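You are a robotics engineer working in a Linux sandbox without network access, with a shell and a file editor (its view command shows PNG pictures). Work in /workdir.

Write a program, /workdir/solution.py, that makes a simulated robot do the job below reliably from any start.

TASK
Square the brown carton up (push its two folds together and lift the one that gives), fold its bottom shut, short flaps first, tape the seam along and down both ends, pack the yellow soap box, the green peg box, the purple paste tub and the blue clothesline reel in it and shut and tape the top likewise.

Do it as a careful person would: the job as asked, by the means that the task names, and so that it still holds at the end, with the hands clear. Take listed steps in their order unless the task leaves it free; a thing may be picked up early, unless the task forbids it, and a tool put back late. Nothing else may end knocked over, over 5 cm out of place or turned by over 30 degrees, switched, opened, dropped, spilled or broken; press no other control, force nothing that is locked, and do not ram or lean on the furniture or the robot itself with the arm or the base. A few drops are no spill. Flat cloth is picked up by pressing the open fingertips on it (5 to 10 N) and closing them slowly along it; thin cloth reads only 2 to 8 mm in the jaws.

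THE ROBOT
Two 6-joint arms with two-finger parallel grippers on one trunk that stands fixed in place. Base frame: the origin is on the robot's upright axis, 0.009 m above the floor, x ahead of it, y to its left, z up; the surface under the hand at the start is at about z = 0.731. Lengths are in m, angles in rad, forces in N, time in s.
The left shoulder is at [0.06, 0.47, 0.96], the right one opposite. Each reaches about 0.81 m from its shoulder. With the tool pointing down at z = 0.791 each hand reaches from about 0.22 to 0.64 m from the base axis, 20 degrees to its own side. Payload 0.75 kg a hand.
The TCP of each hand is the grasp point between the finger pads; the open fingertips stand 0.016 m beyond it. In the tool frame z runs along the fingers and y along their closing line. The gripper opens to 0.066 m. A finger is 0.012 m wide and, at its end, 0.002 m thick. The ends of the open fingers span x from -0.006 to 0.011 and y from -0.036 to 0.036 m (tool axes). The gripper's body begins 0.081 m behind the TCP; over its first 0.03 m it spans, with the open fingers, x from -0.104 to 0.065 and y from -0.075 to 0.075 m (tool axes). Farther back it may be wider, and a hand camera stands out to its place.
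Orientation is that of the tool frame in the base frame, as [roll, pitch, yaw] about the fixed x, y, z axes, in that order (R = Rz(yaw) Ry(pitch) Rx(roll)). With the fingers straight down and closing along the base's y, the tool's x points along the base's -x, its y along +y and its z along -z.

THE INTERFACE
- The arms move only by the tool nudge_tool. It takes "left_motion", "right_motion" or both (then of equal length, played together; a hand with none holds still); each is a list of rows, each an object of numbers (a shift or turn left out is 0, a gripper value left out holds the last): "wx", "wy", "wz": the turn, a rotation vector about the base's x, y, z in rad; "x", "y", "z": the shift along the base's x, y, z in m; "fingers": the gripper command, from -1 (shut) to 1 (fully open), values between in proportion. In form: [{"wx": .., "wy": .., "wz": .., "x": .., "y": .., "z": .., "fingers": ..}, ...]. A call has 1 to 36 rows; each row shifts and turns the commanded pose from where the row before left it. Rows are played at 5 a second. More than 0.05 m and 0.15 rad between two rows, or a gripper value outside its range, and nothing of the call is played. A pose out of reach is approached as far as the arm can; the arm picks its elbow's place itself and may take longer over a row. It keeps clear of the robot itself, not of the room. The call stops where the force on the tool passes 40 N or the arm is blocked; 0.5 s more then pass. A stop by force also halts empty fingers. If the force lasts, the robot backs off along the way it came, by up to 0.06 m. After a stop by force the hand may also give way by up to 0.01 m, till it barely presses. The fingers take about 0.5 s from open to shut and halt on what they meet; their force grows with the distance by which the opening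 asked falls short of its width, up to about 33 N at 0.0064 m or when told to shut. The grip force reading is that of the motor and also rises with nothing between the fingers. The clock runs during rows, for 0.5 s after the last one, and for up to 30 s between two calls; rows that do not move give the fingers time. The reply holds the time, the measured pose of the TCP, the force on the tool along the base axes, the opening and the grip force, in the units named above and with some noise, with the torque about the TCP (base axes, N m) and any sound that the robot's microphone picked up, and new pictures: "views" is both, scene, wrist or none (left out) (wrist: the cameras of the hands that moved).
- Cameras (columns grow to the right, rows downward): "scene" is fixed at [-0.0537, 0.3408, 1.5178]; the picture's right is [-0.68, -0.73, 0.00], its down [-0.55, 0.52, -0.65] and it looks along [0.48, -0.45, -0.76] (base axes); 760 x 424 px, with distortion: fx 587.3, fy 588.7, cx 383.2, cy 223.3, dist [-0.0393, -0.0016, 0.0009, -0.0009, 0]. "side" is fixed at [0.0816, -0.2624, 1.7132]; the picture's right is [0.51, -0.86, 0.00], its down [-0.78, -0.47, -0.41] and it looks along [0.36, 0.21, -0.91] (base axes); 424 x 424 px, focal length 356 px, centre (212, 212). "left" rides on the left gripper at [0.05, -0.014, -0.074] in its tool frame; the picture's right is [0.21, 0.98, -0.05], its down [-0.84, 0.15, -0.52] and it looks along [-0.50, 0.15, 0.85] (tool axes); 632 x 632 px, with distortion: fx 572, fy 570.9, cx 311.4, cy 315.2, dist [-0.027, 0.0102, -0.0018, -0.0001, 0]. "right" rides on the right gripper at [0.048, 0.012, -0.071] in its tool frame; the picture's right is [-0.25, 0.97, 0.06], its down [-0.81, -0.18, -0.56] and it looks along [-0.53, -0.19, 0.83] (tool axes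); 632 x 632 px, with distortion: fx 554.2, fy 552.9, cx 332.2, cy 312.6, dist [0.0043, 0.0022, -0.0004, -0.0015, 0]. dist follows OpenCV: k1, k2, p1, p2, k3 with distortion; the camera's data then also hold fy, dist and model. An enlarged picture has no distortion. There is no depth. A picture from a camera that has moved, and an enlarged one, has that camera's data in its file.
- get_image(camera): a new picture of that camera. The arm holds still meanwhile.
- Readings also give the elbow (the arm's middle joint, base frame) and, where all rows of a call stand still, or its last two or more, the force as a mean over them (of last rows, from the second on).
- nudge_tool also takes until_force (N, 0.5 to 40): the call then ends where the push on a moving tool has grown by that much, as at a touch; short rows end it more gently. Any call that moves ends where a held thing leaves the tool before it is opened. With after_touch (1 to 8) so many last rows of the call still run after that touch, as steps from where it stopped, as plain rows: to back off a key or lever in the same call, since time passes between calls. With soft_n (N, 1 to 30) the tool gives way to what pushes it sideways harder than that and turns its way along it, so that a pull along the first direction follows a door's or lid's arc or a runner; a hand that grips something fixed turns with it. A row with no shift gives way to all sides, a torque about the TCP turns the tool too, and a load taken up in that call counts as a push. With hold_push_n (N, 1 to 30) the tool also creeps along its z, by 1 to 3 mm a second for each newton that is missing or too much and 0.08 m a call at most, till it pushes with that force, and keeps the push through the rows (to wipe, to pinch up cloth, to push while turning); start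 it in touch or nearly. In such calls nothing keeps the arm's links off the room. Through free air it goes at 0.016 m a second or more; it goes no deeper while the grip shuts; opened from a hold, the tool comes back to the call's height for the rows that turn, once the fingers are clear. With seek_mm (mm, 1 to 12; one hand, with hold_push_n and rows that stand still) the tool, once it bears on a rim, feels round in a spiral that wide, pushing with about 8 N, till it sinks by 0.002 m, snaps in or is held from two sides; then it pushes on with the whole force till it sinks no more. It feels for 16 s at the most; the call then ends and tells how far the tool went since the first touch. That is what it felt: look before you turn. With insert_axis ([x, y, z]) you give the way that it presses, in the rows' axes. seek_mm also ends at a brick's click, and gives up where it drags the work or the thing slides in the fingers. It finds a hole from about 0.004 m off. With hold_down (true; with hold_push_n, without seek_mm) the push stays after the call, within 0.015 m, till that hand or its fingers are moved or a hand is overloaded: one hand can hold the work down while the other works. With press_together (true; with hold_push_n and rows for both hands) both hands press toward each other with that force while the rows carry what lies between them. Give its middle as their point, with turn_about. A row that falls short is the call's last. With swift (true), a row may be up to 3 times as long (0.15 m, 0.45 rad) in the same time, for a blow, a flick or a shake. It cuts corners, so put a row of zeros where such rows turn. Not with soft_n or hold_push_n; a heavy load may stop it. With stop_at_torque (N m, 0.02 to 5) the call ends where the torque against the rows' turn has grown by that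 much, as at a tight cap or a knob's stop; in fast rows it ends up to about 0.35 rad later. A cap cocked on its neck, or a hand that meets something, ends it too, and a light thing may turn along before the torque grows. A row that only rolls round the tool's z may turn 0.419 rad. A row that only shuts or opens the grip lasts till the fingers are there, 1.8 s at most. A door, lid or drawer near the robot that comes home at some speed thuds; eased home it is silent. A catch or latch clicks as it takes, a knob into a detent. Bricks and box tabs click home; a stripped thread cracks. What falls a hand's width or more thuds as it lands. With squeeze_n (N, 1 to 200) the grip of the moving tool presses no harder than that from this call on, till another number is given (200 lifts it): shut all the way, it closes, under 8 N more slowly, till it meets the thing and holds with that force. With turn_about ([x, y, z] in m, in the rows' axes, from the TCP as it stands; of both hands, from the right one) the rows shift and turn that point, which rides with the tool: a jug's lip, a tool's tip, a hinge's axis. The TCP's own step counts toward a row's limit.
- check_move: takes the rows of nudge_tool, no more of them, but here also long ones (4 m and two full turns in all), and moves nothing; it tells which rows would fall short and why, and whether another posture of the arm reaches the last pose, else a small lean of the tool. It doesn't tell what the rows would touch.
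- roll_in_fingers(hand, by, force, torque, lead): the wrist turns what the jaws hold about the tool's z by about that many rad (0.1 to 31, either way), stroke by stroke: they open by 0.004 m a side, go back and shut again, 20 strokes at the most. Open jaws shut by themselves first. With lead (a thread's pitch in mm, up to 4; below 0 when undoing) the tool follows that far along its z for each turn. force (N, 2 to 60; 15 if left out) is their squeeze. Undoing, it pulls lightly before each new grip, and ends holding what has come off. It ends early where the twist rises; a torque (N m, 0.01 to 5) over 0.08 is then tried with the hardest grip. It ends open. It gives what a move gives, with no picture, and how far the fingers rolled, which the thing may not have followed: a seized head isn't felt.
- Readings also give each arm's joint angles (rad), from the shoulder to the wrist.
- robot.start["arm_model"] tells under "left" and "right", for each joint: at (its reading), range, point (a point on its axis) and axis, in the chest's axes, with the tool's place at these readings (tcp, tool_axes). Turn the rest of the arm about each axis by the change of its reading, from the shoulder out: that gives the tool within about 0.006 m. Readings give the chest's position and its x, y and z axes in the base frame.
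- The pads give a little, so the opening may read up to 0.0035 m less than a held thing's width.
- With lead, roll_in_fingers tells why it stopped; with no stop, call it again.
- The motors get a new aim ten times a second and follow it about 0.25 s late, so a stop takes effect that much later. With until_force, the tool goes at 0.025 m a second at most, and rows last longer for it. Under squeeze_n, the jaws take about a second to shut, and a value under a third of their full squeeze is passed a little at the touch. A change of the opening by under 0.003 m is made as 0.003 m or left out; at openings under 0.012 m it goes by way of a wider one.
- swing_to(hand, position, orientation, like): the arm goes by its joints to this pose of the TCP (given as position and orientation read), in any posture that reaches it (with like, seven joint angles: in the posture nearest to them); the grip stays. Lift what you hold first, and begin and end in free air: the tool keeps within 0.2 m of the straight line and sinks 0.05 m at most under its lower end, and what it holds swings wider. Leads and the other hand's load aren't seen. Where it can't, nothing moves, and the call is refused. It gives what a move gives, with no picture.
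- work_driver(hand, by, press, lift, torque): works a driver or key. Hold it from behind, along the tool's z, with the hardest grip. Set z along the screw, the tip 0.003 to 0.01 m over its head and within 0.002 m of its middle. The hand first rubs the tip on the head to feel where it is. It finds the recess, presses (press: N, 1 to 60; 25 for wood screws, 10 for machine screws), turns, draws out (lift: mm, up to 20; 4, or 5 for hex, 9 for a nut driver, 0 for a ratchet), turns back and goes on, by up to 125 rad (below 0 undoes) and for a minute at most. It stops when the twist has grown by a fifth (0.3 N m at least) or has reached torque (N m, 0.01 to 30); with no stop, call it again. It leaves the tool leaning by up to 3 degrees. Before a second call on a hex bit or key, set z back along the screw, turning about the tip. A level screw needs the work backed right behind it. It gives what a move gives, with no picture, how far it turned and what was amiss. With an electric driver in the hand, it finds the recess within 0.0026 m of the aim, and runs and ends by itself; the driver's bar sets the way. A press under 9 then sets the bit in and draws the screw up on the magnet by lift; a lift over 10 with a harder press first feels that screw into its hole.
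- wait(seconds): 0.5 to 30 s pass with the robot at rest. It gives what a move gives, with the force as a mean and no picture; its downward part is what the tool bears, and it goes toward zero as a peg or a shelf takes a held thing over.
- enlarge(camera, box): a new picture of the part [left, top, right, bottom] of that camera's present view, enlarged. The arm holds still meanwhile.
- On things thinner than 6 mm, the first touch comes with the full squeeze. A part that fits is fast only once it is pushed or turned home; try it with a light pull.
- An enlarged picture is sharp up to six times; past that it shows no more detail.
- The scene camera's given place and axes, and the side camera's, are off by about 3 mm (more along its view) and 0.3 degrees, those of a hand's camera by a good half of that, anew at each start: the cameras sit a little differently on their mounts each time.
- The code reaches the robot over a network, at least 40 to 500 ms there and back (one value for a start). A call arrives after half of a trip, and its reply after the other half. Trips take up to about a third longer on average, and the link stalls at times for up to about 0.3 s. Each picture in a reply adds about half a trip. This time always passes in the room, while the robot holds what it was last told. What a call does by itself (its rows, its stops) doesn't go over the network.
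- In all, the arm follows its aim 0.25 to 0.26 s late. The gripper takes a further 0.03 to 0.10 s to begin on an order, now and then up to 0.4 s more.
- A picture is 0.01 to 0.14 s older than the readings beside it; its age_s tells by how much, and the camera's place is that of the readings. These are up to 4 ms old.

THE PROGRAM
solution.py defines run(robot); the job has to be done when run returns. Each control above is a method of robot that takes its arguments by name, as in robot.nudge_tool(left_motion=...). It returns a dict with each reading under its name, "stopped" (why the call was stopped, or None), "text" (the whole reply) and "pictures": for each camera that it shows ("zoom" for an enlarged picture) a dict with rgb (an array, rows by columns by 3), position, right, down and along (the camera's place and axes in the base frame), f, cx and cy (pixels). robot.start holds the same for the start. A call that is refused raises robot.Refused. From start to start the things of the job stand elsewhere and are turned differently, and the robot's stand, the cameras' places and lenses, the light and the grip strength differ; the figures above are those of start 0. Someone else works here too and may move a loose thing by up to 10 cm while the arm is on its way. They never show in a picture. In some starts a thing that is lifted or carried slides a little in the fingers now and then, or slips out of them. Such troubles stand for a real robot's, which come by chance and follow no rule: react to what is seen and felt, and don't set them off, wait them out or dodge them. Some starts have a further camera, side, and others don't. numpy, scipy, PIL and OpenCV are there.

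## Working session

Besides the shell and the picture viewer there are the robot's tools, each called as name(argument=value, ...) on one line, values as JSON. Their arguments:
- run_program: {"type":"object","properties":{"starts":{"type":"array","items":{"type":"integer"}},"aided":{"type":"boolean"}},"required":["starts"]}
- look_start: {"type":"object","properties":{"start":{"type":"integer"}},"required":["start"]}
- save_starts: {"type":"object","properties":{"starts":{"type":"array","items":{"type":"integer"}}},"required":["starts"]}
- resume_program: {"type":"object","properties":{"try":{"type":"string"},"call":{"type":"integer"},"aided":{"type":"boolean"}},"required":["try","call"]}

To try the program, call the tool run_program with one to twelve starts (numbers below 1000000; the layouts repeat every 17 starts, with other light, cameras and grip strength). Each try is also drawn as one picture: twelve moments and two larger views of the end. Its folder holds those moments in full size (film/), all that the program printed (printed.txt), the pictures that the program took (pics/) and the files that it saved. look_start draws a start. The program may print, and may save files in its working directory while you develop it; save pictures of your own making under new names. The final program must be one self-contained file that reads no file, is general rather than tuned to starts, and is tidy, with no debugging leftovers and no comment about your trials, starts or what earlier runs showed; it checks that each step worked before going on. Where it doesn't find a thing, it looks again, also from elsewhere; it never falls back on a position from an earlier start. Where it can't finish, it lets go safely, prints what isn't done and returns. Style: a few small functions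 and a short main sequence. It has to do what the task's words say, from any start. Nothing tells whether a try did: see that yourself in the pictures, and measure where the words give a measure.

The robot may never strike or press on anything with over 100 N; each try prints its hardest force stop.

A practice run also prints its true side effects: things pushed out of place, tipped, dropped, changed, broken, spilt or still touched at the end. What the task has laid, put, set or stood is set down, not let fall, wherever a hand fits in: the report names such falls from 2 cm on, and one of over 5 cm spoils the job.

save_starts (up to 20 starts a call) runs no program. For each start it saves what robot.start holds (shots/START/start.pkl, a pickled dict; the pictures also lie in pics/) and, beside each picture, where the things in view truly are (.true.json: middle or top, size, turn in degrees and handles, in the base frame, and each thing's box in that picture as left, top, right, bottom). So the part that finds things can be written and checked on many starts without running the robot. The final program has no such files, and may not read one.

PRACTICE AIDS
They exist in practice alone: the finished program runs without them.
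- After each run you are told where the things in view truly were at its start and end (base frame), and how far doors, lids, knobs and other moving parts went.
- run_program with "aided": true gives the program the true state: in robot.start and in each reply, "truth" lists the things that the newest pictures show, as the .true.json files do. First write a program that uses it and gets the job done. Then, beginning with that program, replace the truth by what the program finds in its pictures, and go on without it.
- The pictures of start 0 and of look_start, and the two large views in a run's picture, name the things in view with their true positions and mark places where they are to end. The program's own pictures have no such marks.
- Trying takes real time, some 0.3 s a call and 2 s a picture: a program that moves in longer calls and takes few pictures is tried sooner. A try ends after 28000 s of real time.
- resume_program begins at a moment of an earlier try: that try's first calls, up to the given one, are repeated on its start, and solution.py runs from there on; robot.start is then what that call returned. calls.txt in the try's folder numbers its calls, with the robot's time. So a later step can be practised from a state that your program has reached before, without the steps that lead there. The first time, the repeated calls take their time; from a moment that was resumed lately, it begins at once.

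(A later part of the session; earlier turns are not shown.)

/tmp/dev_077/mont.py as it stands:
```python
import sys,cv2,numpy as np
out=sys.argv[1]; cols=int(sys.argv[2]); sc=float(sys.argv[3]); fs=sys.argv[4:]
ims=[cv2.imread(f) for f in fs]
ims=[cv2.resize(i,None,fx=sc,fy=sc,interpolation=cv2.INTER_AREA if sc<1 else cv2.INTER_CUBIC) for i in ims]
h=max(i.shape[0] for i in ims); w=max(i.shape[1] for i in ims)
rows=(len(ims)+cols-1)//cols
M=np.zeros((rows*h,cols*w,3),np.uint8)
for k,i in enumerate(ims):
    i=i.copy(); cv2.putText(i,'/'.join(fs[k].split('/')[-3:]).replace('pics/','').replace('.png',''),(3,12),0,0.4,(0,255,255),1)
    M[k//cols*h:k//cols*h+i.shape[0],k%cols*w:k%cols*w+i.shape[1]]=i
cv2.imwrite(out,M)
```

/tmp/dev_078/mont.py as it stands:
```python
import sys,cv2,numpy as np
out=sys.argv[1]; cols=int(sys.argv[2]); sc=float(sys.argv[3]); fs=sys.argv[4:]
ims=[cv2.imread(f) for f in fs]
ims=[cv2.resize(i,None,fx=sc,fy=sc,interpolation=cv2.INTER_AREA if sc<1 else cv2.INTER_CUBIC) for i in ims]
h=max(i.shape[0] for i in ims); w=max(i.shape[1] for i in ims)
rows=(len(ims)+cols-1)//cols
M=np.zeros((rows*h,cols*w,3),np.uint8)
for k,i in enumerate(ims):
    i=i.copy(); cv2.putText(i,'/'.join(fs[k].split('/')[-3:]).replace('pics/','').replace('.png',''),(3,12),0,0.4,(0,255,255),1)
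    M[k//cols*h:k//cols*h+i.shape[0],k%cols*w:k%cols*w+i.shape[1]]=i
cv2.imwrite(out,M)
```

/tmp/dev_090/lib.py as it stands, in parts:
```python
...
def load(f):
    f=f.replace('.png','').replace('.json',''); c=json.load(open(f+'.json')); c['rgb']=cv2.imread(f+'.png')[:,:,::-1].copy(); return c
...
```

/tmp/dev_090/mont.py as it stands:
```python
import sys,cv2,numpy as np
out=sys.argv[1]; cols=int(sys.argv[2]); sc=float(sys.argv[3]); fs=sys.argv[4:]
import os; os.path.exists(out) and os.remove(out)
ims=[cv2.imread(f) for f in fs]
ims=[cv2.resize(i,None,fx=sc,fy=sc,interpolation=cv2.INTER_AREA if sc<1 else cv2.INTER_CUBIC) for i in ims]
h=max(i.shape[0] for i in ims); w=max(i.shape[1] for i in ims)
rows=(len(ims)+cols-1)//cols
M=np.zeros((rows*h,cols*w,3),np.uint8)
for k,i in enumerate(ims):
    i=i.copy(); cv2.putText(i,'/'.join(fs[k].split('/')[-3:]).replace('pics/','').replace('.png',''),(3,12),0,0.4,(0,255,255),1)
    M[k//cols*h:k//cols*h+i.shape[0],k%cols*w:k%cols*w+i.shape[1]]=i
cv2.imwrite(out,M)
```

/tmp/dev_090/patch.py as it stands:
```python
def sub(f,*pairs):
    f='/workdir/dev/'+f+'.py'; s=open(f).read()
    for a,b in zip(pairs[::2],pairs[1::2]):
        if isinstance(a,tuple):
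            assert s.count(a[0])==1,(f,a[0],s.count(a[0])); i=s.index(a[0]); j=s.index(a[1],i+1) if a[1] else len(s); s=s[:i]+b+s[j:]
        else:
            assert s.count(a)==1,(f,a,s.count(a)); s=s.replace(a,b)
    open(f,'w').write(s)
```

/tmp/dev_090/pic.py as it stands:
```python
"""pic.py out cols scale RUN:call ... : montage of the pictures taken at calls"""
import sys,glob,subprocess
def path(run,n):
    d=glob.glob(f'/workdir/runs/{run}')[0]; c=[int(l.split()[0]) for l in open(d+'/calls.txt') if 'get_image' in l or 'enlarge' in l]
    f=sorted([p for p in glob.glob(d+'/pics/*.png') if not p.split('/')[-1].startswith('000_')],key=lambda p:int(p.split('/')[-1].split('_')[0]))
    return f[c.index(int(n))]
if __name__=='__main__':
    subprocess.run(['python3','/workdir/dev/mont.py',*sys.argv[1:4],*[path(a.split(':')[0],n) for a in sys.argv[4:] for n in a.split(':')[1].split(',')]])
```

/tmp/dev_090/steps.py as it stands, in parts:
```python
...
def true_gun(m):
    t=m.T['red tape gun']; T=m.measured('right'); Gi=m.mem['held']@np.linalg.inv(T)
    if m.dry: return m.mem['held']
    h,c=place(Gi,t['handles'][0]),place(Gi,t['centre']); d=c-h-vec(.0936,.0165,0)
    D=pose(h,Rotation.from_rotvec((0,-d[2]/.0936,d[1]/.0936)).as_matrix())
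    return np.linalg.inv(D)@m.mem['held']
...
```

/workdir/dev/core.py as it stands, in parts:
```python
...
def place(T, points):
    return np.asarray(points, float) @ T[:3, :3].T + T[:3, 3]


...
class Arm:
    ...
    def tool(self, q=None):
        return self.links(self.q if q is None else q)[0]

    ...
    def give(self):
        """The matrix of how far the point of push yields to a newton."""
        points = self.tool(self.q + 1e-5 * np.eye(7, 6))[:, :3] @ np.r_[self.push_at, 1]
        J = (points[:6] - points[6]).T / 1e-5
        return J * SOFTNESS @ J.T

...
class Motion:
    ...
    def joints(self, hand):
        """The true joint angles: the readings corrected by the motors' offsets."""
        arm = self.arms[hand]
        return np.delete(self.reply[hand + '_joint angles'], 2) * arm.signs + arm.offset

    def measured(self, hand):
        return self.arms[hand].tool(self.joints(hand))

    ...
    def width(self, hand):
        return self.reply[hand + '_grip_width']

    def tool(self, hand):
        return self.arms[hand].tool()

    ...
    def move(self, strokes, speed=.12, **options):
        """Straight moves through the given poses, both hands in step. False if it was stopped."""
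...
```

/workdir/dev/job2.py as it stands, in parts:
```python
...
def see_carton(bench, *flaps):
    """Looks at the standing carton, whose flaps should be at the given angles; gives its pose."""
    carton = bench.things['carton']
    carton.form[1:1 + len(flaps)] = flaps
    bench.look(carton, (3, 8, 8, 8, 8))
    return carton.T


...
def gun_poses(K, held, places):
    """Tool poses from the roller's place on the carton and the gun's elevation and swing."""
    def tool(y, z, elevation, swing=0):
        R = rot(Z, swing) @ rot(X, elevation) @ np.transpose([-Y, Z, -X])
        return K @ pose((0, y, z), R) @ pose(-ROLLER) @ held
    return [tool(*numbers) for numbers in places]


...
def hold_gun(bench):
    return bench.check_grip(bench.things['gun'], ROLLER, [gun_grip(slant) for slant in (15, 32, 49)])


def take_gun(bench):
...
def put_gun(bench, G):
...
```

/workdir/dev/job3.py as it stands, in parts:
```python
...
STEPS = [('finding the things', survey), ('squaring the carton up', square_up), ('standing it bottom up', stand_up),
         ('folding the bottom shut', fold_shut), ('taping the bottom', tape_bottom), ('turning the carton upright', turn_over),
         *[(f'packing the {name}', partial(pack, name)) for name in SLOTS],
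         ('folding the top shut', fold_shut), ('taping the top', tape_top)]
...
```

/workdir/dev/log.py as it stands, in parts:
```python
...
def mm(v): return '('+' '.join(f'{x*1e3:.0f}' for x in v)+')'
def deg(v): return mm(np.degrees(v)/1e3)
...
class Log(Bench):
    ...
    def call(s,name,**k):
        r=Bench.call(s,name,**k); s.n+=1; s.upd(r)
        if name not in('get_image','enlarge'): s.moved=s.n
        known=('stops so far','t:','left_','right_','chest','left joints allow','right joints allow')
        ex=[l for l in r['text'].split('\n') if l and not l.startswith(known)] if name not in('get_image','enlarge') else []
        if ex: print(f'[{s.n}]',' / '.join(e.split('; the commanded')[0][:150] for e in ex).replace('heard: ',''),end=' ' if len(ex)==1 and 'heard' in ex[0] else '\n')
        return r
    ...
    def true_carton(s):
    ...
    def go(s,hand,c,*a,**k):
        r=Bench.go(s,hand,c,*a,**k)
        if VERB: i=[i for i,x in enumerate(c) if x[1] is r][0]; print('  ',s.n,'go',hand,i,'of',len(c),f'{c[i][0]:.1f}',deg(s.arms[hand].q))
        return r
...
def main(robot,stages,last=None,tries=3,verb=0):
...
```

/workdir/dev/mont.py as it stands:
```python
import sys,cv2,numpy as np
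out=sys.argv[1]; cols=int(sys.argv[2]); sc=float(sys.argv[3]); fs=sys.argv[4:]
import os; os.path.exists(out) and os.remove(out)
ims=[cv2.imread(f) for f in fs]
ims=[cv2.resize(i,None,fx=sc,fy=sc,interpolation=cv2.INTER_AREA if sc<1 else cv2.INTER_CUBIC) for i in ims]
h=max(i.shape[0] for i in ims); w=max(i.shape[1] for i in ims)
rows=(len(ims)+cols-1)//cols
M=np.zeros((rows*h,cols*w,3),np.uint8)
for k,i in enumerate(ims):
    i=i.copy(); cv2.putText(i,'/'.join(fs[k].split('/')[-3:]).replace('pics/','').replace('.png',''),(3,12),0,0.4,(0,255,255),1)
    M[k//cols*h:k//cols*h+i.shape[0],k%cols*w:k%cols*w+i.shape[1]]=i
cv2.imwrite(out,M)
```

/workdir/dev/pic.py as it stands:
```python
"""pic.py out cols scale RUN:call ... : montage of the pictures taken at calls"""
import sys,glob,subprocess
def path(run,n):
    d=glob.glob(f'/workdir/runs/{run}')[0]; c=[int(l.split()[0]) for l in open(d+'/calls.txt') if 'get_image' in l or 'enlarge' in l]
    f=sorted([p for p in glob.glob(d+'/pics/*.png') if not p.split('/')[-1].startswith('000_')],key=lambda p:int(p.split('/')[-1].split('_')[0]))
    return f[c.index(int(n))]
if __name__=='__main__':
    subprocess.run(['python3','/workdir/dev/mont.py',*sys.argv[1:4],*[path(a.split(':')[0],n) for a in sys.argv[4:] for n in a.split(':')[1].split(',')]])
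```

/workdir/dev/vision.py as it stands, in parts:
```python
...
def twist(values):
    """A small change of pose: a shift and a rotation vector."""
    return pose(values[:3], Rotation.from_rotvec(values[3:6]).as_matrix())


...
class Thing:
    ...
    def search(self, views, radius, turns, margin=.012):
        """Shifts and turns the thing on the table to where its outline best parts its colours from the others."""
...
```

```bash
cd /workdir; for s in 26 27 28 29 30 31 32 33; do echo $s $(grep == runs/098_start$s/log.txt | awk '{print $2}'); done; for s in 28 31 32 33; do echo "=== $s"; dev/l 098_start$s | sed -n '/done: folding the bottom/,$p' | awk '/^!!|tint/{print; exit} {print}' ; grep "place carton" runs/098_start$s/log.txt | sed -n 2p; done
```

```text
26 52 158 201 322 447 470 558 623 688 725 845 985
27 50 85 126 247 354 379 417 483 549 612 734 841
28 52 106 137 256
29 58 573 610 732 841 866 937
30 52 190 226 347 598 623 697 763 829 893 1013 1116
31 50 98 126 247 592
32 54 150 176 297
33 50 138 182 307
=== 28
== 256 done: folding the bottom shut
place gun [ 256. -732.] -34 2.8 [0.  0.6 1.5]
263 gun q0.73 (357 -629)-35 err (1 -2 -1)(2 -3 -1)
274 held(45 0 -6)a29 w22 gun q0.40 (381 -627)-16 err (-12 -4 1)(6 11 -2)
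280 held(43 1 -4)a33 w22 gun q0.39 (374 -512)-166 err (1 5 5)(-3 -19 3)
283 carton q0.90 (327 -260)14 err (-1 -1 -2) r(1 1 0) -2/-2 88/90 90/90 88/90 95/95
287 held(40 3 -5)a33 w22 gun q0.40 (374 -510)-165 err (1 7 2)(-2 -15 0)
r 4N-4 r 4N-2 4N-1 6N0 6N15    294 roller (-2 -111 12) true (2 -103 20)
6N5 8N10 10N13 [301] snap, rip 11N13 10N9 r 10N9 r 10N10    305 roller (-1 -20 4) true (3 -3 14)
7N9 r 8N10 r 8N9 r 8N7 r 7N6    313 roller (1 72 9) true (1 91 14)
316 carton q0.91 (319 -246)11 err (1 -2 -3) r(2 2 -1) -2/-2 88/90 90/90 88/90 95/95
320 held(45 1 -6)a35 w22 gun q0.41 (312 -202)-167 err (-2 -1 3)(1 2 2)
r 4N4 r 4N3    326 roller (1 127 13) true (-2 126 11)
4N3 6N10 8N22 7N26 6N24 6N19 8N19    336 roller (1 108 -21) true (-6 96 -6)
[338] snap    344 held(43 -2 -5)a32 w22 gun q0.21 (290 -80)-171 err (4 -8 4)(-4 24 -8)
[345] thud / stopped in row 33 (right hand): the held thing left the tool
!! 345 a thing has slipped out of the fingers ['tape_bottom:399', 'tape:302', 'put_gun:202', 'go:50', 'go:418', 'travel:455', 'cover:450', 'play:54', 'play:312']
   place carton [ 330. -270.] 10 5.6 [0.  0.8 0.  0.  0.  1.2 0.1 0.  0.  0.1 2.2 0.1 0. ]
=== 31
== 247 done: folding the bottom shut
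place gun [ 463. -657.] 24 1.6 [0.  0.5 0.6]
253 gun q0.80 (464 -558)24 err (-1 2 -2)(0 2 -2)
264 held(35 -5 -14)a29 w20 gun q0.35 (576 -484)49 err (-7 -4 -4)(3 9 2)
270 held(38 1 -15)a31 w20 gun q0.45 (441 -483)-155 err (-2 3 1)(-8 2 -3)
273 carton q0.88 (370 -232)21 err (-4 0 -1) r(0 0 0) -2/-2 90/90 90/90 90/90 94/90
277 held(38 0 -16)a31 w20 gun q0.46 (441 -484)-155 err (-2 2 0)(-8 3 -1)
4N1 6N5 6N8 5N10 4N11 r 6N12    285 roller (0 -115 9) true (7 -130 0)
6N2 r 8N3 r 8N3 r 7N4 6N4 r 8N3    295 roller (0 -19 11) true (-4 -11 15)
r 7N3 r 7N2 r 7N1 r 7N1    302 roller (1 74 14) true (-5 84 16)
305 carton q0.90 (369 -230)21 err (-2 -2 -3) r(1 1 0) -3/-2 89/90 90/90 89/90 94/90
309 held(36 -2 -16)a30 w20 gun q0.38 (349 -173)-165 err (-3 0 -3)(1 1 -2)
r 4N-1 r 4N2    315 roller (-1 130 8) true (-3 129 10)
4N4 6N13 8N28 !! 320 the roller finds no hold on the carton ['tape_bottom:399', 'tape:301', 'run_tape:261', 'roll:222']
324 held(33 1 -12)a15 w20 gun q0.36 (288 50)-172 err (5 -1 -4)(-5 -2 1)
[325] snap    329 held(47 -1 -11)a47 w19 gun q0.65 (305 -497)40 err (-8 -2 10)(-31 -17 17)
place gun [ 468. -653.] 24 1.5 [0.  0.4 0.5]
341 carton q0.98 (406 -234)38 err (-5 0 -1) r(0 0 0) -2/-2 87/90 89/90 86/90 94/90
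352 carton q0.85 (407 -234)38 err (-4 0 -1) r(0 0 0) -2/-2 89/90 90/90 89/90 94/90
358 gun q0.81 (471 -549)20 err (-1 2 -2)(-1 0 -2)
369 held(37 -3 -10)a37 w22 gun q0.54 (589 -485)46 err (-6 -4 -4)(-1 4 -3)
375 held(40 -1 -12)a39 w22 gun q0.60 (551 -455)-141 err (-2 2 0)(-6 3 0)
378 carton q0.82 (407 -234)38 err (-4 0 -1) r(0 0 0) -2/-2 89/90 90/90 89/90 94/90
382 held(38 -1 -12)a38 w22 gun q0.62 (552 -454)-141 err (-1 3 -1)(-7 4 -2)
4N5 6N8 r 6N14 r 5N15 r 4N17    389 roller (0 -109 8) true (0 -136 -3)
r 6N3 r 6N4 6N5 8N6 10N7 11N8 10N17    400 roller (-3 -22 -2) true (-39 -5 19)
7N9 8N9 10N10 12N12 [407] snap 11N13 10N12 10N10 12N10    411 roller (1 71 5) true (-34 95 19)
413 carton q0.94 (407 -233)38 err (-4 0 -1) r(0 0 0) -2/-2 88/90 90/90 88/90 93/90
417 held(40 1 -11)a28 w23 gun q0.46 (377 -180)-150 err (-4 2 -3)(-5 1 -3)
4N2 4N5    423 roller (-31 148 10) true (-2 134 10)
4N-7 6N3 8N18 7N36 !! 429 the roller finds no hold on the carton ['tape_bottom:399', 'tape:301', 'run_tape:261', 'roll:222']
433 held(38 2 -7)a28 w22 gun q0.37 (241 -1)-136 err (5 3 -3)(-4 -5 -7)
438 held(37 0 -7)a33 w22 gun q0.44 (294 -505)25 err (-14 -5 -5)(7 3 1)
place gun [ 474. -608.] 32 30.8 [ 0.  30.   0.5]
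450 carton q0.99 (405 -232)38 err (-5 -1 -1) r(0 0 0) -2/-2 87/90 90/90 87/90 93/90
461 carton q0.84 (406 -232)38 err (-4 0 -1) r(0 0 0) -2/-2 90/90 90/90 89/90 93/90
467 gun q0.82 (480 -563)31 err (0 4 -2)(-2 4 -2)
478 held(42 -3 -8)a33 w22 gun q0.49 (577 -480)56 err (-5 -3 -4)(-4 3 -2)
484 held(44 -1 -10)a35 w22 gun q0.65 (550 -451)-140 err (-2 1 -2)(-6 6 -3)
487 carton q0.82 (406 -231)38 err (-4 0 -1) r(0 0 0) -2/-2 90/90 90/90 90/90 93/90
491 held(44 -2 -10)a35 w22 gun q0.65 (550 -451)-140 err (-2 1 -2)(-6 5 -3)
4N1 6N11 r 6N16 5N20 4N20 6N20    499 roller (1 -106 10) true (-4 -138 -5)
6N2 8N2 10N3 11N5 [507] snap, rip 10N9 r 10N9 r 10N10    510 roller (1 -18 4) true (4 2 14)
7N8 r 8N8 r 8N7 r 8N5 r 7N2    518 roller (1 73 12) true (2 94 15)
520 carton q0.96 (406 -231)38 err (-4 0 -1) r(0 0 0) -2/-2 89/90 90/90 88/90 93/90
524 held(42 0 -11)a35 w23 gun q0.57 (365 -184)-148 err (-3 1 -3)(-5 1 -2)
r 4N-1 4N3    530 roller (0 141 4) true (3 138 9)
r 4N-1 4N0 6N1 8N8 r 7N14 r 6N19    539 roller (-2 108 -38) true (-13 117 -43)
[544] snap    547 held(38 0 -4)a29 w23 gun q0.51 (304 -85)-141 err (7 7 -8)(-10 -8 -4)
552 held(37 -4 -10)a43 w22 gun q0.48 (575 -516)62 err (-7 -6 -3)(-2 4 -3)
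566 carton q0.94 (434 -227)50 err (-5 0 -1) r(0 0 0) -2/-2 89/90 90/90 89/90 92/90
tint 71 70 70 69 70 70 70 70 70 70 70 70 70 69 71 70 67 66 65 0 0 0 129 127 118
   place carton [ 370. -230.] 20 5.3 [0.  0.6 0.  0.  0.  0.8 0.1 0.  1.1 0.1 1.9 0.1 0. ]
=== 32
== 297 done: folding the bottom shut
place gun [ 421. -744.] 49 1.2 [0.  0.5 0.2]
303 gun q0.80 (372 -643)49 err (-4 5 2)(-5 4 2)
314 held(41 -3 -13)a36 w22 gun q0.69 (465 -529)49 err (-10 8 1)(-3 4 1)
320 held(43 1 -11)a38 w22 gun q0.44 (402 -501)-161 err (-7 7 7)(-8 6 5)
323 carton q0.98 (344 -246)18 err (-3 3 1) r(0 0 0) -2/-2 95/90 90/90 95/90 94/94
327 held(43 1 -11)a38 w22 gun q0.43 (402 -501)-161 err (-7 7 7)(-9 5 5)
4N4 6N12 6N16 5N17 4N17 r 6N18    335 roller (1 -108 9) true (3 -141 -10)
6N1 8N2 10N2 11N4 [343] snap, rip 10N6 r 10N7 r 10N8    346 roller (-2 -18 6) true (4 -5 12)
r 7N5 r 7N4 r 7N4 r 7N1    353 roller (3 70 13) true (4 83 12)
356 carton q0.97 (343 -246)18 err (-4 2 1) r(0 0 -1) -2/-2 93/90 90/90 95/90 94/94
360 held(41 -1 -10)a36 w23 gun q0.62 (329 -191)-166 err (-3 3 1)(-11 5 0)
r 4N-2 4N5    366 roller (-10 141 4) true (-4 127 5)
r 4N1 r 4N2 4N4 r 6N9 6N13 7N20    375 roller (-2 107 -41) true (-27 128 -64)
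[380] snap    383 held(38 -1 -11)a32 w23 gun q0.70 (288 -77)-162 err (-4 2 1)(-11 1 -1)
388 held(40 -2 -13)a42 w22 gun q0.52 (515 -643)51 err (-13 0 7)(-4 15 10)
400 carton q0.97 (354 -249)23 err (-3 4 1) r(0 0 0) -2/-2 92/90 90/90 92/90 94/94
tint 0 6 22 54 54 53 54 55 55 55 55 56 55 55 55 56 56 56 57 20 0 0 66 64 65
   place carton [ 350. -250.] 15 2.2 [0.  0.8 0.1 0.  0.  0.2 0.1 0.  0.1 0.1 0.2 0.1 0. ]
=== 33
== 307 done: folding the bottom shut
place gun [ 325. -678.] 1 2.1 [0.  0.5 0.8]
313 gun q0.85 (326 -527)1 err (7 1 0)(8 3 0)
324 held(42 -3 -7)a37 w22 gun q0.59 (357 -548)-17 err (3 1 -1)(-3 10 4)
331 held(42 -2 -3)a31 w22 gun q0.49 (401 -481)-164 err (11 2 5)(-1 2 -2)
334 carton q0.97 (338 -226)16 err (2 -2 0) r(0 0 0) -2/-2 89/90 90/90 89/90 95/94
338 held(41 -2 -3)a31 w22 gun q0.50 (401 -481)-165 err (11 2 5)(-1 1 -2)
[339] thud / stopped in row 9 (right hand): the held thing left the tool
!! 339 a thing has slipped out of the fingers ['tape_bottom:399', 'tape:301', 'run_tape:244', 'move:335', 'play:54', 'play:312']
   place carton [ 350. -250.] 15 4.6 [0.  0.8 0.1 0.  0.  0.1 0.1 0.1 0.1 0.1 2.4 0.1 0. ]
```

```bash
cd /workdir; cat > dev/w <<'E'
#!/usr/bin/env python3
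"""w GLOB k : k-th roller line of each taping (0 first wall,1,2 top,3 steady,4 last wall)"""
import sys,glob,re
for d in sorted(glob.glob('/workdir/runs/'+sys.argv[1]+'*')):
    L=open(d+'/log.txt').read().split('\n'); k=None
    for l in L:
        if 'look gun' in l: k=0
        if 'held' in l and 'gun' in l: h=re.search(r'held(.*w\d+)',l).group(1)
        if k is not None and re.search(r'\dN-?\d|\dN |roller',l):
            if str(k) in sys.argv[2]: print(d[-11:].replace('_start',':'),h,re.sub(r' +',' ',re.sub(r'\[\d+\] ','',l).replace('rip','r').replace('roller','').replace(' true ',''))[:110])
            k+=1
E
chmod +x dev/w; dev/w 088 0; dev/w 098 0; sed -n '/^def right_end/,/^def steady/p;/^def roll/,/^def tape_tints/p' /tmp/dev_090/job2.py | head -90
```

```text
088:17 (44 0 -9)a31 w22 r +0.0 r +1.5 r +2.5 397 (-3 -113 3)(-1 -137 -18)
088:17 (44 1 -10)a32 w22 r +0.0 +3.0 r +2.5 521 (-2 -109 1)(-2 -138 -23)
088:20 (42 -1 -5)a32 w22 r +0.0 r +3.0 +2.5 326 (-3 -107 2)(-4 -137 -16)
088:20 (44 -0 -4)a34 w22 r +3.0 +2.5 +2.0 870 (-3 -107 2)(-2 -138 -15)
088:20 (44 -0 -6)a35 w22 +3.0 +2.5 +2.0 1042 (-3 -97 4)(-5 -101 2)
088:21 (44 -1 -7)a37 w22 r +0.0 r +0.0 r +0.0 446 (-1 -119 0)(5 -141 -14)
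088:21 (44 3 13)a16 w22 r, snap, r +0.0 snap, r +0.0 r +0.0 1049 (-0 -114 1)(2 -141 -20)
088:21 (44 -0 -8)a39 w22 r, snap, r +0.0 snap, r +0.0 r +0.0 1118 (0 -116 1)(8 -141 -16)
088:22 (42 1 -6)a30 w22 r +0.0 r +0.0 r +0.0 328 (1 -119 1)(-3 -136 -14)
088:22 (44 0 -7)a31 w22 r, snap, r +0.0 snap, r +1.5 +2.5 858 (-1 -114 2)(-5 -140 -22)
088:23 (44 2 -7)a33 w22 +3.0 +2.5 +2.0 318 (-1 -107 3)(-43 -134 -12)
088:23 (46 2 -5)a33 w22 r +0.0 r +0.0 r +0.0 443 (-1 -119 -0)(1 -132 -9)
088:24 (46 2 -5)a32 w22 r +0.0 r +0.0 r +0.0 264 (-0 -121 -0)(2 -130 -8)
088:24 (47 2 -4)a32 w22 r +0.0 r +0.0 r +0.0 792 (-1 -120 -1)(1 -132 -9)
088:24 (46 1 -5)a32 w22 r +0.0 r +0.0 r +0.0 913 (-0 -122 -2)(3 -134 -10)
088:24 (46 0 -2)a36 w22 r, snap, r +0.0 snap, r +0.0 r +0.0 1033 (-1 -120 -1)(-3 -133 -12)
088:25 (49 -3 -6)a33 w22 r +0.0 r +1.5 r +1.0 304 (-1 -116 2)(2 -139 -16)
088:25 (48 -1 -7)a34 w22 r +0.0 snap, r +1.5 r +1.0 832 (-1 -116 0)(5 -140 -20)
098:26 (41 -1 -7)a30 w22 r 4N-0 4N2 r 6N5 6N7 r 5N8 358 (0 -118 10)(2 -135 2)
098:26 (41 -2 -9)a29 w22 r 4N4 4N12 snap, r 6N17 r 6N19 r 5N19 895 (2 -107 7)(-1 -135 -10)
098:27 (44 -4 -5)a32 w22 r 4N-3 r 4N-1 r 4N-0 r 4N5 283 (1 -121 12)(-0 -131 6)
098:27 (43 -1 -8)a32 w22 r 4N-1 4N1 r 6N7 6N12 r 5N13 772 (-1 -113 7)(3 -138 -7)
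098:28 (40 3 -5)a33 w22 r 4N-4 r 4N-2 4N-1 6N0 6N15 294 (-2 -111 12)(2 -103 20)
098:29 (48 -1 -4)a37 w22 r 4N-2 4N-1 r 6N-0 r 6N0 5N3 772 (2 -123 12)(-0 -136 1)
098:30 (38 4 2)a29 w22 r 4N-1 4N1 r 6N1 6N4 5N4 384 (-2 -122 8)(12 -138 -4)
098:30 (46 -0 -4)a29 w22 r 4N-5 r 4N-3 4N-3 r 6N-3 6N3 530 (0 -123 13)(9 -132 9)
098:30 (44 0 -9)a31 w22 r 4N-3 4N-1 r 6N0 r 6N3 r 5N5 1050 (2 -121 12)(9 -130 10)
098:31 (38 0 -16)a31 w20 4N1 6N5 6N8 5N10 4N11 r 6N12 285 (-0 -115 9)(7 -130 -0)
098:31 (38 -1 -12)a38 w22 4N5 6N8 r 6N14 r 5N15 r 4N17 389 (-0 -109 8)(0 -136 -3)
098:31 (44 -2 -10)a35 w22 4N1 6N11 r 6N16 5N20 4N20 6N20 499 (1 -106 10)(-4 -138 -5)
098:32 (43 1 -11)a38 w22 4N4 6N12 6N16 5N17 4N17 r 6N18 335 (1 -108 9)(3 -141 -10)
098:32 (43 -2 -8)a34 w22 4N3 6N11 6N16 5N19 4N19 r 6N20 486 (0 -106 9)(2 -141 -11)
098:32 (38 -2 -6)a37 w22 4N5 6N11 r 6N17 5N18 r 4N19 633 (1 -107 9)(1 -140 -6)
def right_end_strokes(K, held):
    way = ((-.16, .03), (-.16, -.042), (-.124, -.042), (-.124, -.02), (-.124, 0), (-.138, .022))
    return [(abs(e - 115) / 15, gun_poses(K, held, [(y, z, e) for y, z in way])) for e in (115, 125, 100, 88)]


def top_strokes(K, held):
    way = [(-.106, .026)] + [(y, .0145) for y in np.linspace(-.106, .117, 10)]
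    return [(abs(e - 100) / 15, gun_poses(K, held, [(y, z, np.interp(y, (-.11, 0, .065, .117), (e, e, 86, 66))) for y, z in way]))
            for e in (100, 112, 88)]


def left_end_strokes(K, held):
    def stroke(e, swing, lean):
        way = ((.134, .02, 50), (.145, -.002, e), (.127, -.002, e), (.127, -.021, e), (.127, -.042, e), (.139, -.048, 56),
               (.165, -.045, 56), (.15, .06, 75))
        return gun_poses(K, held, [(y, z, up, swing, 0, lean * (up == e)) for y, z, up in way])
    return [((e - 29) / 3 + swing / 2 + lean / 8, stroke(e, swing, lean)) for e, swing, lean in product((29, 33, 37), (0, 3, 6), (0, 6, 12))]


def steady_strokes(K):
def roll(bench, normal, force, most, poses):
    """Leads the roller through the poses on a face; where no tape is heard to unroll, it presses harder."""
    sunk = more = 0
    for T in poses:
        bench.heard = ''
        for more in np.arange(max(more - .5, 0), most - force + .1, 1.5):
            bench.follow(dict(right=[pose(-sunk * Z) @ T]), 3, .04, (force + more) * normal)
            sunk = np.clip(sunk - bench.lag('right')[2] * normal[2], -.008, .008)
            if 'rip' in bench.heard:
                break
        print(f'+{more}', end=' ')  # dev
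    bench.roller(bench.things['carton'].T)  # dev


def run_tape(bench):
    """Runs the gun up the right end, along the seam and down the left end, while the left hand steadies the carton."""
    K, held = bench.things['carton'].T, gun_grip(36)
    hanging = gun_poses(K, gun_grip(8), [(-.19, .04, 100)])
    bench.go('right', [(a + b, hanging + end + top) for (a, end), (b, top) in product(right_end_strokes(K, held), top_strokes(K, held))])
    for squeeze in (12, 200):  # in a looser grip the gun swings back if its weight has swivelled it
        bench.grip(dict(right=0), squeeze_n=squeeze)
    end = bench.onward('right', right_end_strokes(K, hold_gun(bench)))
    bench.move(dict(right=end[:2]))
    roll(bench, K[:3, 1], 6, 9, end[2:5])
    bench.move(dict(right=end[5:]), .05, push=dict(right=NONE))
    top = bench.onward('right', top_strokes(K, hold_gun(bench)))
    bench.follow(dict(right=top[:1] * 2), 3)
    roll(bench, -Z, 6.5, 11, top[1:5])
    bench.leave('left', K, (0, 0, .04), (.12, .15, .1))
    roll(bench, -Z, 7, 11.5, top[5:-2])
    K = see_carton(bench)
    end = bench.onward('right', left_end_strokes(K, hold_gun(bench)))
    steady = bench.go('left', steady_strokes(K), .01, enough=.025, other=bench.swept('right', top[-2:] + end[:-1]))
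    bench.follow(dict(left=steady[1:]), 3)
    bench.press(dict(left=bench.arms['left'].push - 14 * Z))
    roll(bench, -Z, 4.5, 4.5, top[-2:])
    bench.move(dict(right=end[:1]), .05, push=dict(right=NONE))
    bench.follow(dict(right=end[1:2]), 2, .05)
    roll(bench, -K[:3, 1], 5, 9.5, end[2:5])
    bench.move(dict(right=end[5:6]), .05, push=dict(right=NONE))
    bench.move(dict(right=end[6:7]), .05)
    bench.leave('left', K, (0, 0, .04), (.12, .15, .1))
    bench.move(dict(right=end[7:]), .08)


def check_tape(bench):
    """All along the seam and down both ends, some camera must show more orange than on the card at either side."""
    carton = bench.things['carton']
    for hand, turn in (('right', 40), ('left', 0)):
        end = Thing('end', partial(box_shape, 'orange'), carton.T @ pose((0, .13 * bench.arms[hand].side, -.05)), (.1, .002, .05))
        bench.watch(hand, end, turn, down=40, distance=.35)
    K = see_carton(bench, 90, 90, 90)
    spots = [(vec(0, y, .002), Z) for y in np.linspace(-.108, .108, 19)]
    spots += [(vec(0, .122 * side, z), side * Y) for side, z in product((-1, 1), (-.016, -.028, -.04))]
    points = place(K, [[spot + x * X for x in (-.05, -.012, .012, .05)] for spot, _ in spots])
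    tints = []
    for view in bench.views(carton):
        uv, eye = view.project(points), place(inv(K), view.T[:3, 3])
        orange = sample(ndimage.uniform_filter(view.chroma @ (.5, -.85), 5), uv)
        seen = (orange > .2).all(1) & [unit(eye - spot) @ normal > .2 for spot, normal in spots]
        tints.append(orange @ (-.5, .5, .5, -.5) * seen)
    print('   tint', *np.int32(np.max(tints, 0) * 100))  # dev
    if np.max(tints, 0).min() < .14:
        raise Failed('the tape has a gap')


def tape(bench, rest):
    """Tapes the upper seam; afterwards the gun is laid at `rest`."""
    if not bench.arms['left'].push.any():
        hold = bench.go('left', seam_strokes(see_carton(bench)), .066)
```

```bash
cd /workdir; dev/w 098 34
```

```text
098:26 (42 0 -10)a32 w22 r, r 4N0 4N4 386 (-4 132 9)(-19 129 11)
098:26 (42 0 -10)a32 w22 r 4N1 4N3 6N4 8N4 7N9 r 6N15 395 (0 112 -39)(-30 130 -56)
098:26 (40 -4 -1)a24 w22 r 4N-1 r 4N1 923 (-10 126 12)(-13 112 16)
098:26 (40 -4 -1)a24 w22 r 4N-1 4N-2 6N-2 8N-1 7N-1 r, snap, r 6N-0 932 (-1 127 -38)(-18 137 -48)
098:27 (43 -2 -7)a31 w22 r 4N1 r 4N1 314 (-7 122 12)(-8 119 12)
098:27 (43 -2 -7)a31 w22 r 4N-3 4N-2 r 6N-2 6N-2 7N-0 r 6N1 323 (-1 126 -37)(-8 135 -48)
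098:27 (41 -2 -9)a31 w22 r 4N1 r 4N0 803 (-2 119 12)(-7 114 13)
098:27 (41 -2 -9)a31 w22 r 4N-2 4N-1 r 6N1 6N3 r 7N10 snap, r 6N14 812 (-1 114 -39)(-19 136 -61)
098:28 (45 1 -6)a35 w22 r 4N4 r 4N3 326 (1 127 13)(-2 126 11)
098:28 (45 1 -6)a35 w22 4N3 6N10 8N22 7N26 6N24 6N19 8N19 336 (1 108 -21)(-6 96 -6)
098:29 (43 -3 -5)a34 w22 r 4N1 r 4N1 802 (-10 116 9)(-6 117 10)
098:29 (43 -3 -5)a34 w22 r 4N1 r 4N3 4N5 r 6N10 6N12 7N15 811 (-1 112 -41)(-7 134 -60)
098:30 (39 0 8)a25 w22 r 4N-5 r 4N-6 412 (-9 106 24)(-1 110 18)
098:30 (39 0 8)a25 w22 r 4N1 r 4N2 4N3 6N6 8N12 7N17 421 (1 110 -41)(-4 136 -78)
098:30 (42 0 -11)a29 w22 r 4N-1 r 4N-0 559 (-11 130 9)(-5 126 14)
098:30 (42 0 -11)a29 w22 r 4N-1 4N-1 r 6N0 6N-0 7N2 r 6N4 568 (1 123 -38)(-4 135 -45)
098:30 (39 -0 -9)a30 w22 r 4N-1 r 4N-2 1078 (-6 118 12)(-3 117 17)
098:30 (39 -0 -9)a30 w22 r 4N-2 4N-2 6N-2 r 8N4 7N11 6N15 1087 (-2 112 -38)(-26 138 -55)
098:31 (36 -2 -16)a30 w20 r 4N-1 r 4N2 315 (-1 130 8)(-3 129 10)
098:31 (36 -2 -16)a30 w20 4N4 6N13 8N28 !! 320 the finds no hold on the carton ['tape_bottom:399', 'tape:301', 'run_tape:261', 'roll:222
098:31 (40 1 -11)a28 w23 4N2 4N5 423 (-31 148 10)(-2 134 10)
098:31 (40 1 -11)a28 w23 4N-7 6N3 8N18 7N36 !! 429 the finds no hold on the carton ['tape_bottom:399', 'tape:301', 'run_tape:261', 'rol
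098:31 (42 0 -11)a35 w23 r 4N-1 4N3 530 (0 141 4)(3 138 9)
098:31 (42 0 -11)a35 w23 r 4N-1 4N-0 6N1 8N8 r 7N14 r 6N19 539 (-2 108 -38)(-13 117 -43)
098:32 (41 -1 -10)a36 w23 r 4N-2 4N5 366 (-10 141 4)(-4 127 5)
098:32 (41 -1 -10)a36 w23 r 4N1 r 4N2 4N4 r 6N9 6N13 7N20 375 (-2 107 -41)(-27 128 -64)
098:32 (40 -3 -10)a32 w23 r 4N-1 4N8 515 (-17 140 -0)(-15 133 1)
098:32 (40 -3 -10)a32 w23 r 4N1 4N2 6N8 r 8N17 7N23 6N27 524 (1 100 -32)(-23 126 -61)
098:32 (42 -1 -10)a30 w23 4N3 4N8 669 (-29 143 8)(-28 134 7)
098:32 (42 -1 -10)a30 w23 r 4N3 4N4 6N9 r 8N13 7N14 6N29 !! 677 the finds no hold on the carton ['tape_bottom:399', 'tape:301', 'run_tap
```

```bash
cd /workdir; python3 dev/pic.py pics/m.png 3 0.65 098_start32:327,335,311,312,313 098_start27:283; python3 - <<'E'
import json,glob
t=json.load(open('/workdir/shots/0/pics/000_scene.true.json'))
for x in (t if isinstance(t,list) else t['things']):
    if 'gun' in x.get('name',''): print(x)
E
```

```text
(no output)
```

View /workdir/pics/m.png

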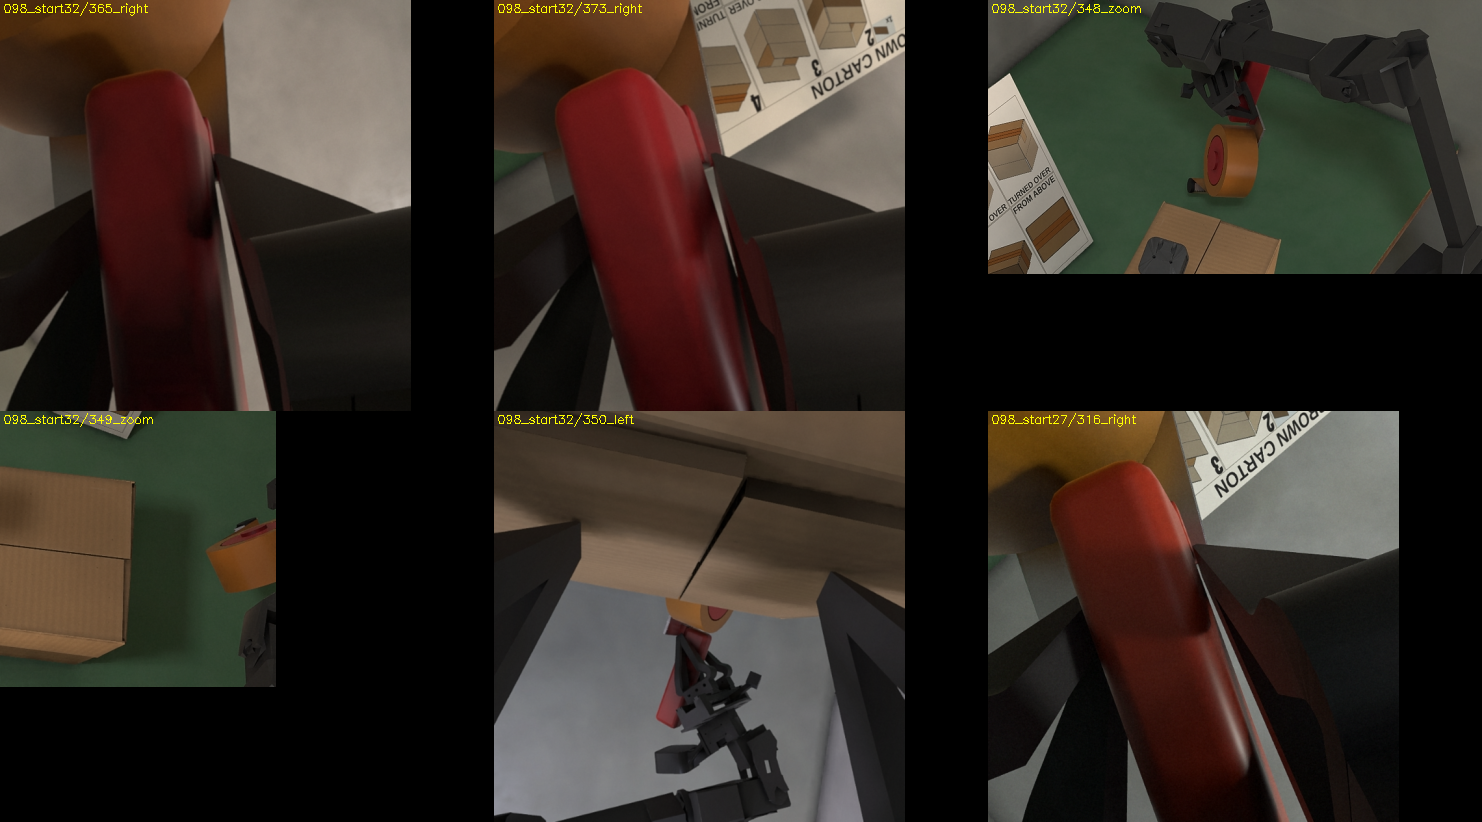

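```bash
cd /workdir/dev; cat t11.py | head -20; python3 - <<'E'
from log import *
for r,n in (('098_start32',327),('098_start32',360)):
    b,t,v=pickle.load(open(f'/tmp/dump/{r}_{n}.pkl','rb')); print(b.T['red tape gun']); print(t.T)
for s in range(26,34):
    f=[f for f in sorted(glob.glob(f'/tmp/dump/098_start{s}_*.pkl'),key=lambda f:int(f.split('_')[-1][:-4]))]
    n=[l.split()[0] for l in open(f'/workdir/runs/098_start{s}/log.txt') if 'held' in l][2]
    b,t,v=pickle.load(open(f'/tmp/dump/098_start{s}_{n}.pkl','rb')); print(s,b.reply['right_finger_force'],np.diag(b.arms['right'].give())*1e3,deg(b.arms['right'].q),[x.camera for x in v])
E
```

```text
from log import *
from job3 import *
def info(b,h,c,w,but=('carton',),e=.003):
    r,st,path=b.choose(h,c,b.room(*but),w,None,e); a=b.arms[h]
    return f"{r:5.1f}"+(f"#{[i for i,x in enumerate(c) if x[1] is st][0]:<2} r{norm(a.links(path)[2]-a.shoulder,axis=1).max():.3f} q5 {np.abs(path[:,4]).min():.2f}-{np.abs(path[:,4]).max():.2f}" if st else ' '*24)
def load(n): return pickle.load(open(f'/tmp/dump/{n}.pkl','rb'))
if __name__=='__main__':
  b,g,v=load('082_start20_822'); K=b.things['carton'].T
  print(info(b,'right',left_end_strokes(K,g.grip),.022), deg(rotvec(g.grip[:3,:3]@gun_grip(41)[:3,:3].T)))
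  for x,y,a in((.39,-.21,15),(.39,-.21,20),(.39,-.21,25),(.36,-.21,20),(.36,-.24,15),(.36,-.24,20),(.33,-.21,25),(.39,-.24,20)):
    K=pose((x,y,K[2,3]),rot(Z,a)); print(x,y,a,*[info(b,'right',left_end_strokes(K,gun_grip(al)),.022) for al in(25,35,52)])
{'name': 'red tape gun', 'centre': [0.453, -0.497, 1.096], 'size': [0.307, 0.125, 0.058], 'yaw': 35.0, 'tilt': 118, 'foot_top_z': [0.939, 1.252], 'handles': [[0.409, -0.508, 1.179]], 'n': 327}
[[ 0.404  0.319 -0.858  0.402]
 [ 0.277 -0.936 -0.217 -0.501]
 [-0.872 -0.15  -0.466  1.186]
 [ 0.     0.     0.     1.   ]]
{'name': 'red tape gun', 'centre': [0.337, -0.211, 1.082], 'size': [0.307, 0.125, 0.058], 'yaw': -57.0, 'tilt': 90, 'foot_top_z': [0.928, 1.236], 'handles': [[0.332, -0.194, 1.175]], 'n': 360}
[[-0.025  0.247 -0.969  0.329]
 [-0.002 -0.969 -0.247 -0.191]
 [-1.    -0.004  0.025  1.176]
 [ 0.     0.     0.     1.   ]]
26 32.8 [0.872 4.101 2.734] (-19 -29 133 91 38 -89) ['scene', 'side', 'left', 'right']
27 32.6 [0.821 4.029 2.664] (-23 -32 133 88 40 -86) ['scene', 'side', 'left', 'right']
28 32.6 [0.709 4.135 2.504] (-32 -35 137 88 47 -87) ['scene', 'side', 'left', 'right']
29 30.4 [0.793 4.007 2.635] (-28 -32 134 88 45 -87) ['scene', 'side', 'left', 'right']
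30 27.6 [0.982 3.883 2.67 ] (-20 -35 136 88 40 -85) ['scene', 'side', 'left', 'right']
31 21.2 [0.966 4.399 2.785] (-18 -22 126 91 40 -90) ['scene', 'side', 'left', 'right']
32 20.2 [0.844 4.223 2.838] (-25 -28 131 89 44 -89) ['scene', 'side', 'left', 'right']
33 28.7 [0.813 4.07  2.712] (-20 -34 135 88 37 -85) ['scene', 'side', 'left', 'right']
```

```bash
cd /workdir/dev; cat > p.py <<'E'
from patch import sub
sub('log',
("    def roller(s,K):","    def inside"),
'''    def true_gun(s):
        from scipy.optimize import least_squares
        t=s.T['red tape gun']; G=s.measured('right')@inv(s.things['gun'].grip)
        def res(v):
            T=G@twist(v); y=np.radians(t['yaw'])
            return np.r_[(T[:3,3]-t['handles'][0])/3e-4,(place(T,(.0936,.0165,0))-t['centre'])/3e-4,(np.degrees(np.arccos(T[2,2]))-t['tilt'])/.3,(T[1,0]*np.cos(y)-T[0,0]*np.sin(y))/(.001+.005*norm(T[:2,0])),v[3]/.15]
        return G@twist(least_squares(res,np.zeros(6),x_scale=.01).x)
    def wrist_force(s,hand='right'):
        a=s.arms[hand]; p=a.tool(a.q+1e-5*np.eye(7,6))[:,:3]@np.r_[a.push_at,1]; J=(p[:6]-p[6])/1e-5
        return a.push+np.linalg.lstsq(np.vstack([J*(SOFTNESS/FRICTION)[:,None],np.eye(3)/30]),np.r_[(a.q-s.joints(hand))/FRICTION,NONE],rcond=None)[0]
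    def roller(s,K):
        s.call('get_image',camera=s.fixed[-1]); s.call('get_image',camera='right'); K=s.true_carton()[0]; W=s.true_gun(); G=inv(K)@W; N=inv(K)@s.measured('right')@inv(s.H); H=inv(W)@s.measured('right'); d=np.degrees
        print('  ',s.n,'roller',mm(place(N,ROLLER)),'true',mm(place(G,ROLLER)),f"e{d(np.arctan2(-G[2,0],-G[1,0])):.0f} sw{d(-G[1,2]):.0f} ln{d(G[2,2]):.0f} a{d(np.arctan2(H[0,2],-H[2,2])):.0f} tw{d(H[0,1]*np.sign(H[1,1])):.0f} rl{d(H[2,1]*np.sign(H[1,1])):.0f} w{s.width('right')*1e3:.1f} F{np.round(s.wrist_force()@K[:3,:3],1)}")
''')
E
python3 p.py; cat > e2.py <<'E'
from log import *
from job3 import *
def exp(b):
    take_gun(b); K=b.things['carton'].T
    for e in (115,95,130):
        for _ in range(2):
            held=hold_gun(b); b.go('right',[(0,gun_poses(K,held,[(-.17,.03,e),(-.16,-.03,e)]))])
        K=see_carton(b); b.move(dict(right=gun_poses(K,held,[(-.16,-.03,e)]))); b.roller(K)
        for y in np.arange(-.138,-.095,.008):
            b.move(dict(right=gun_poses(K,held,[(y,-.03,e)])),.04,push=dict(right=4*K[:3,1])); print('|',end='')
            b.move(dict(right=gun_poses(K,held,[(y,-.012,e)])),.04); print(round(y*1e3),end=''); b.roller(K)
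        b.move(dict(right=gun_poses(K,held,[(-.135,-.012,e)])),.04,push=dict(right=NONE)); b.roller(K)
        b.move(dict(right=gun_poses(K,held,[(-.17,.03,e)]))); b.roller(K)
    put_gun(b,b.things['gun'].home)
STEPS[4]=('exp',exp)
E
cat > ../solution.py <<'E'
import sys; sys.path.insert(0,'/workdir/dev')
from log import main
import e2
def run(robot): main(robot,e2.STEPS,5,1,0)
E
```

```text
(no output)
```

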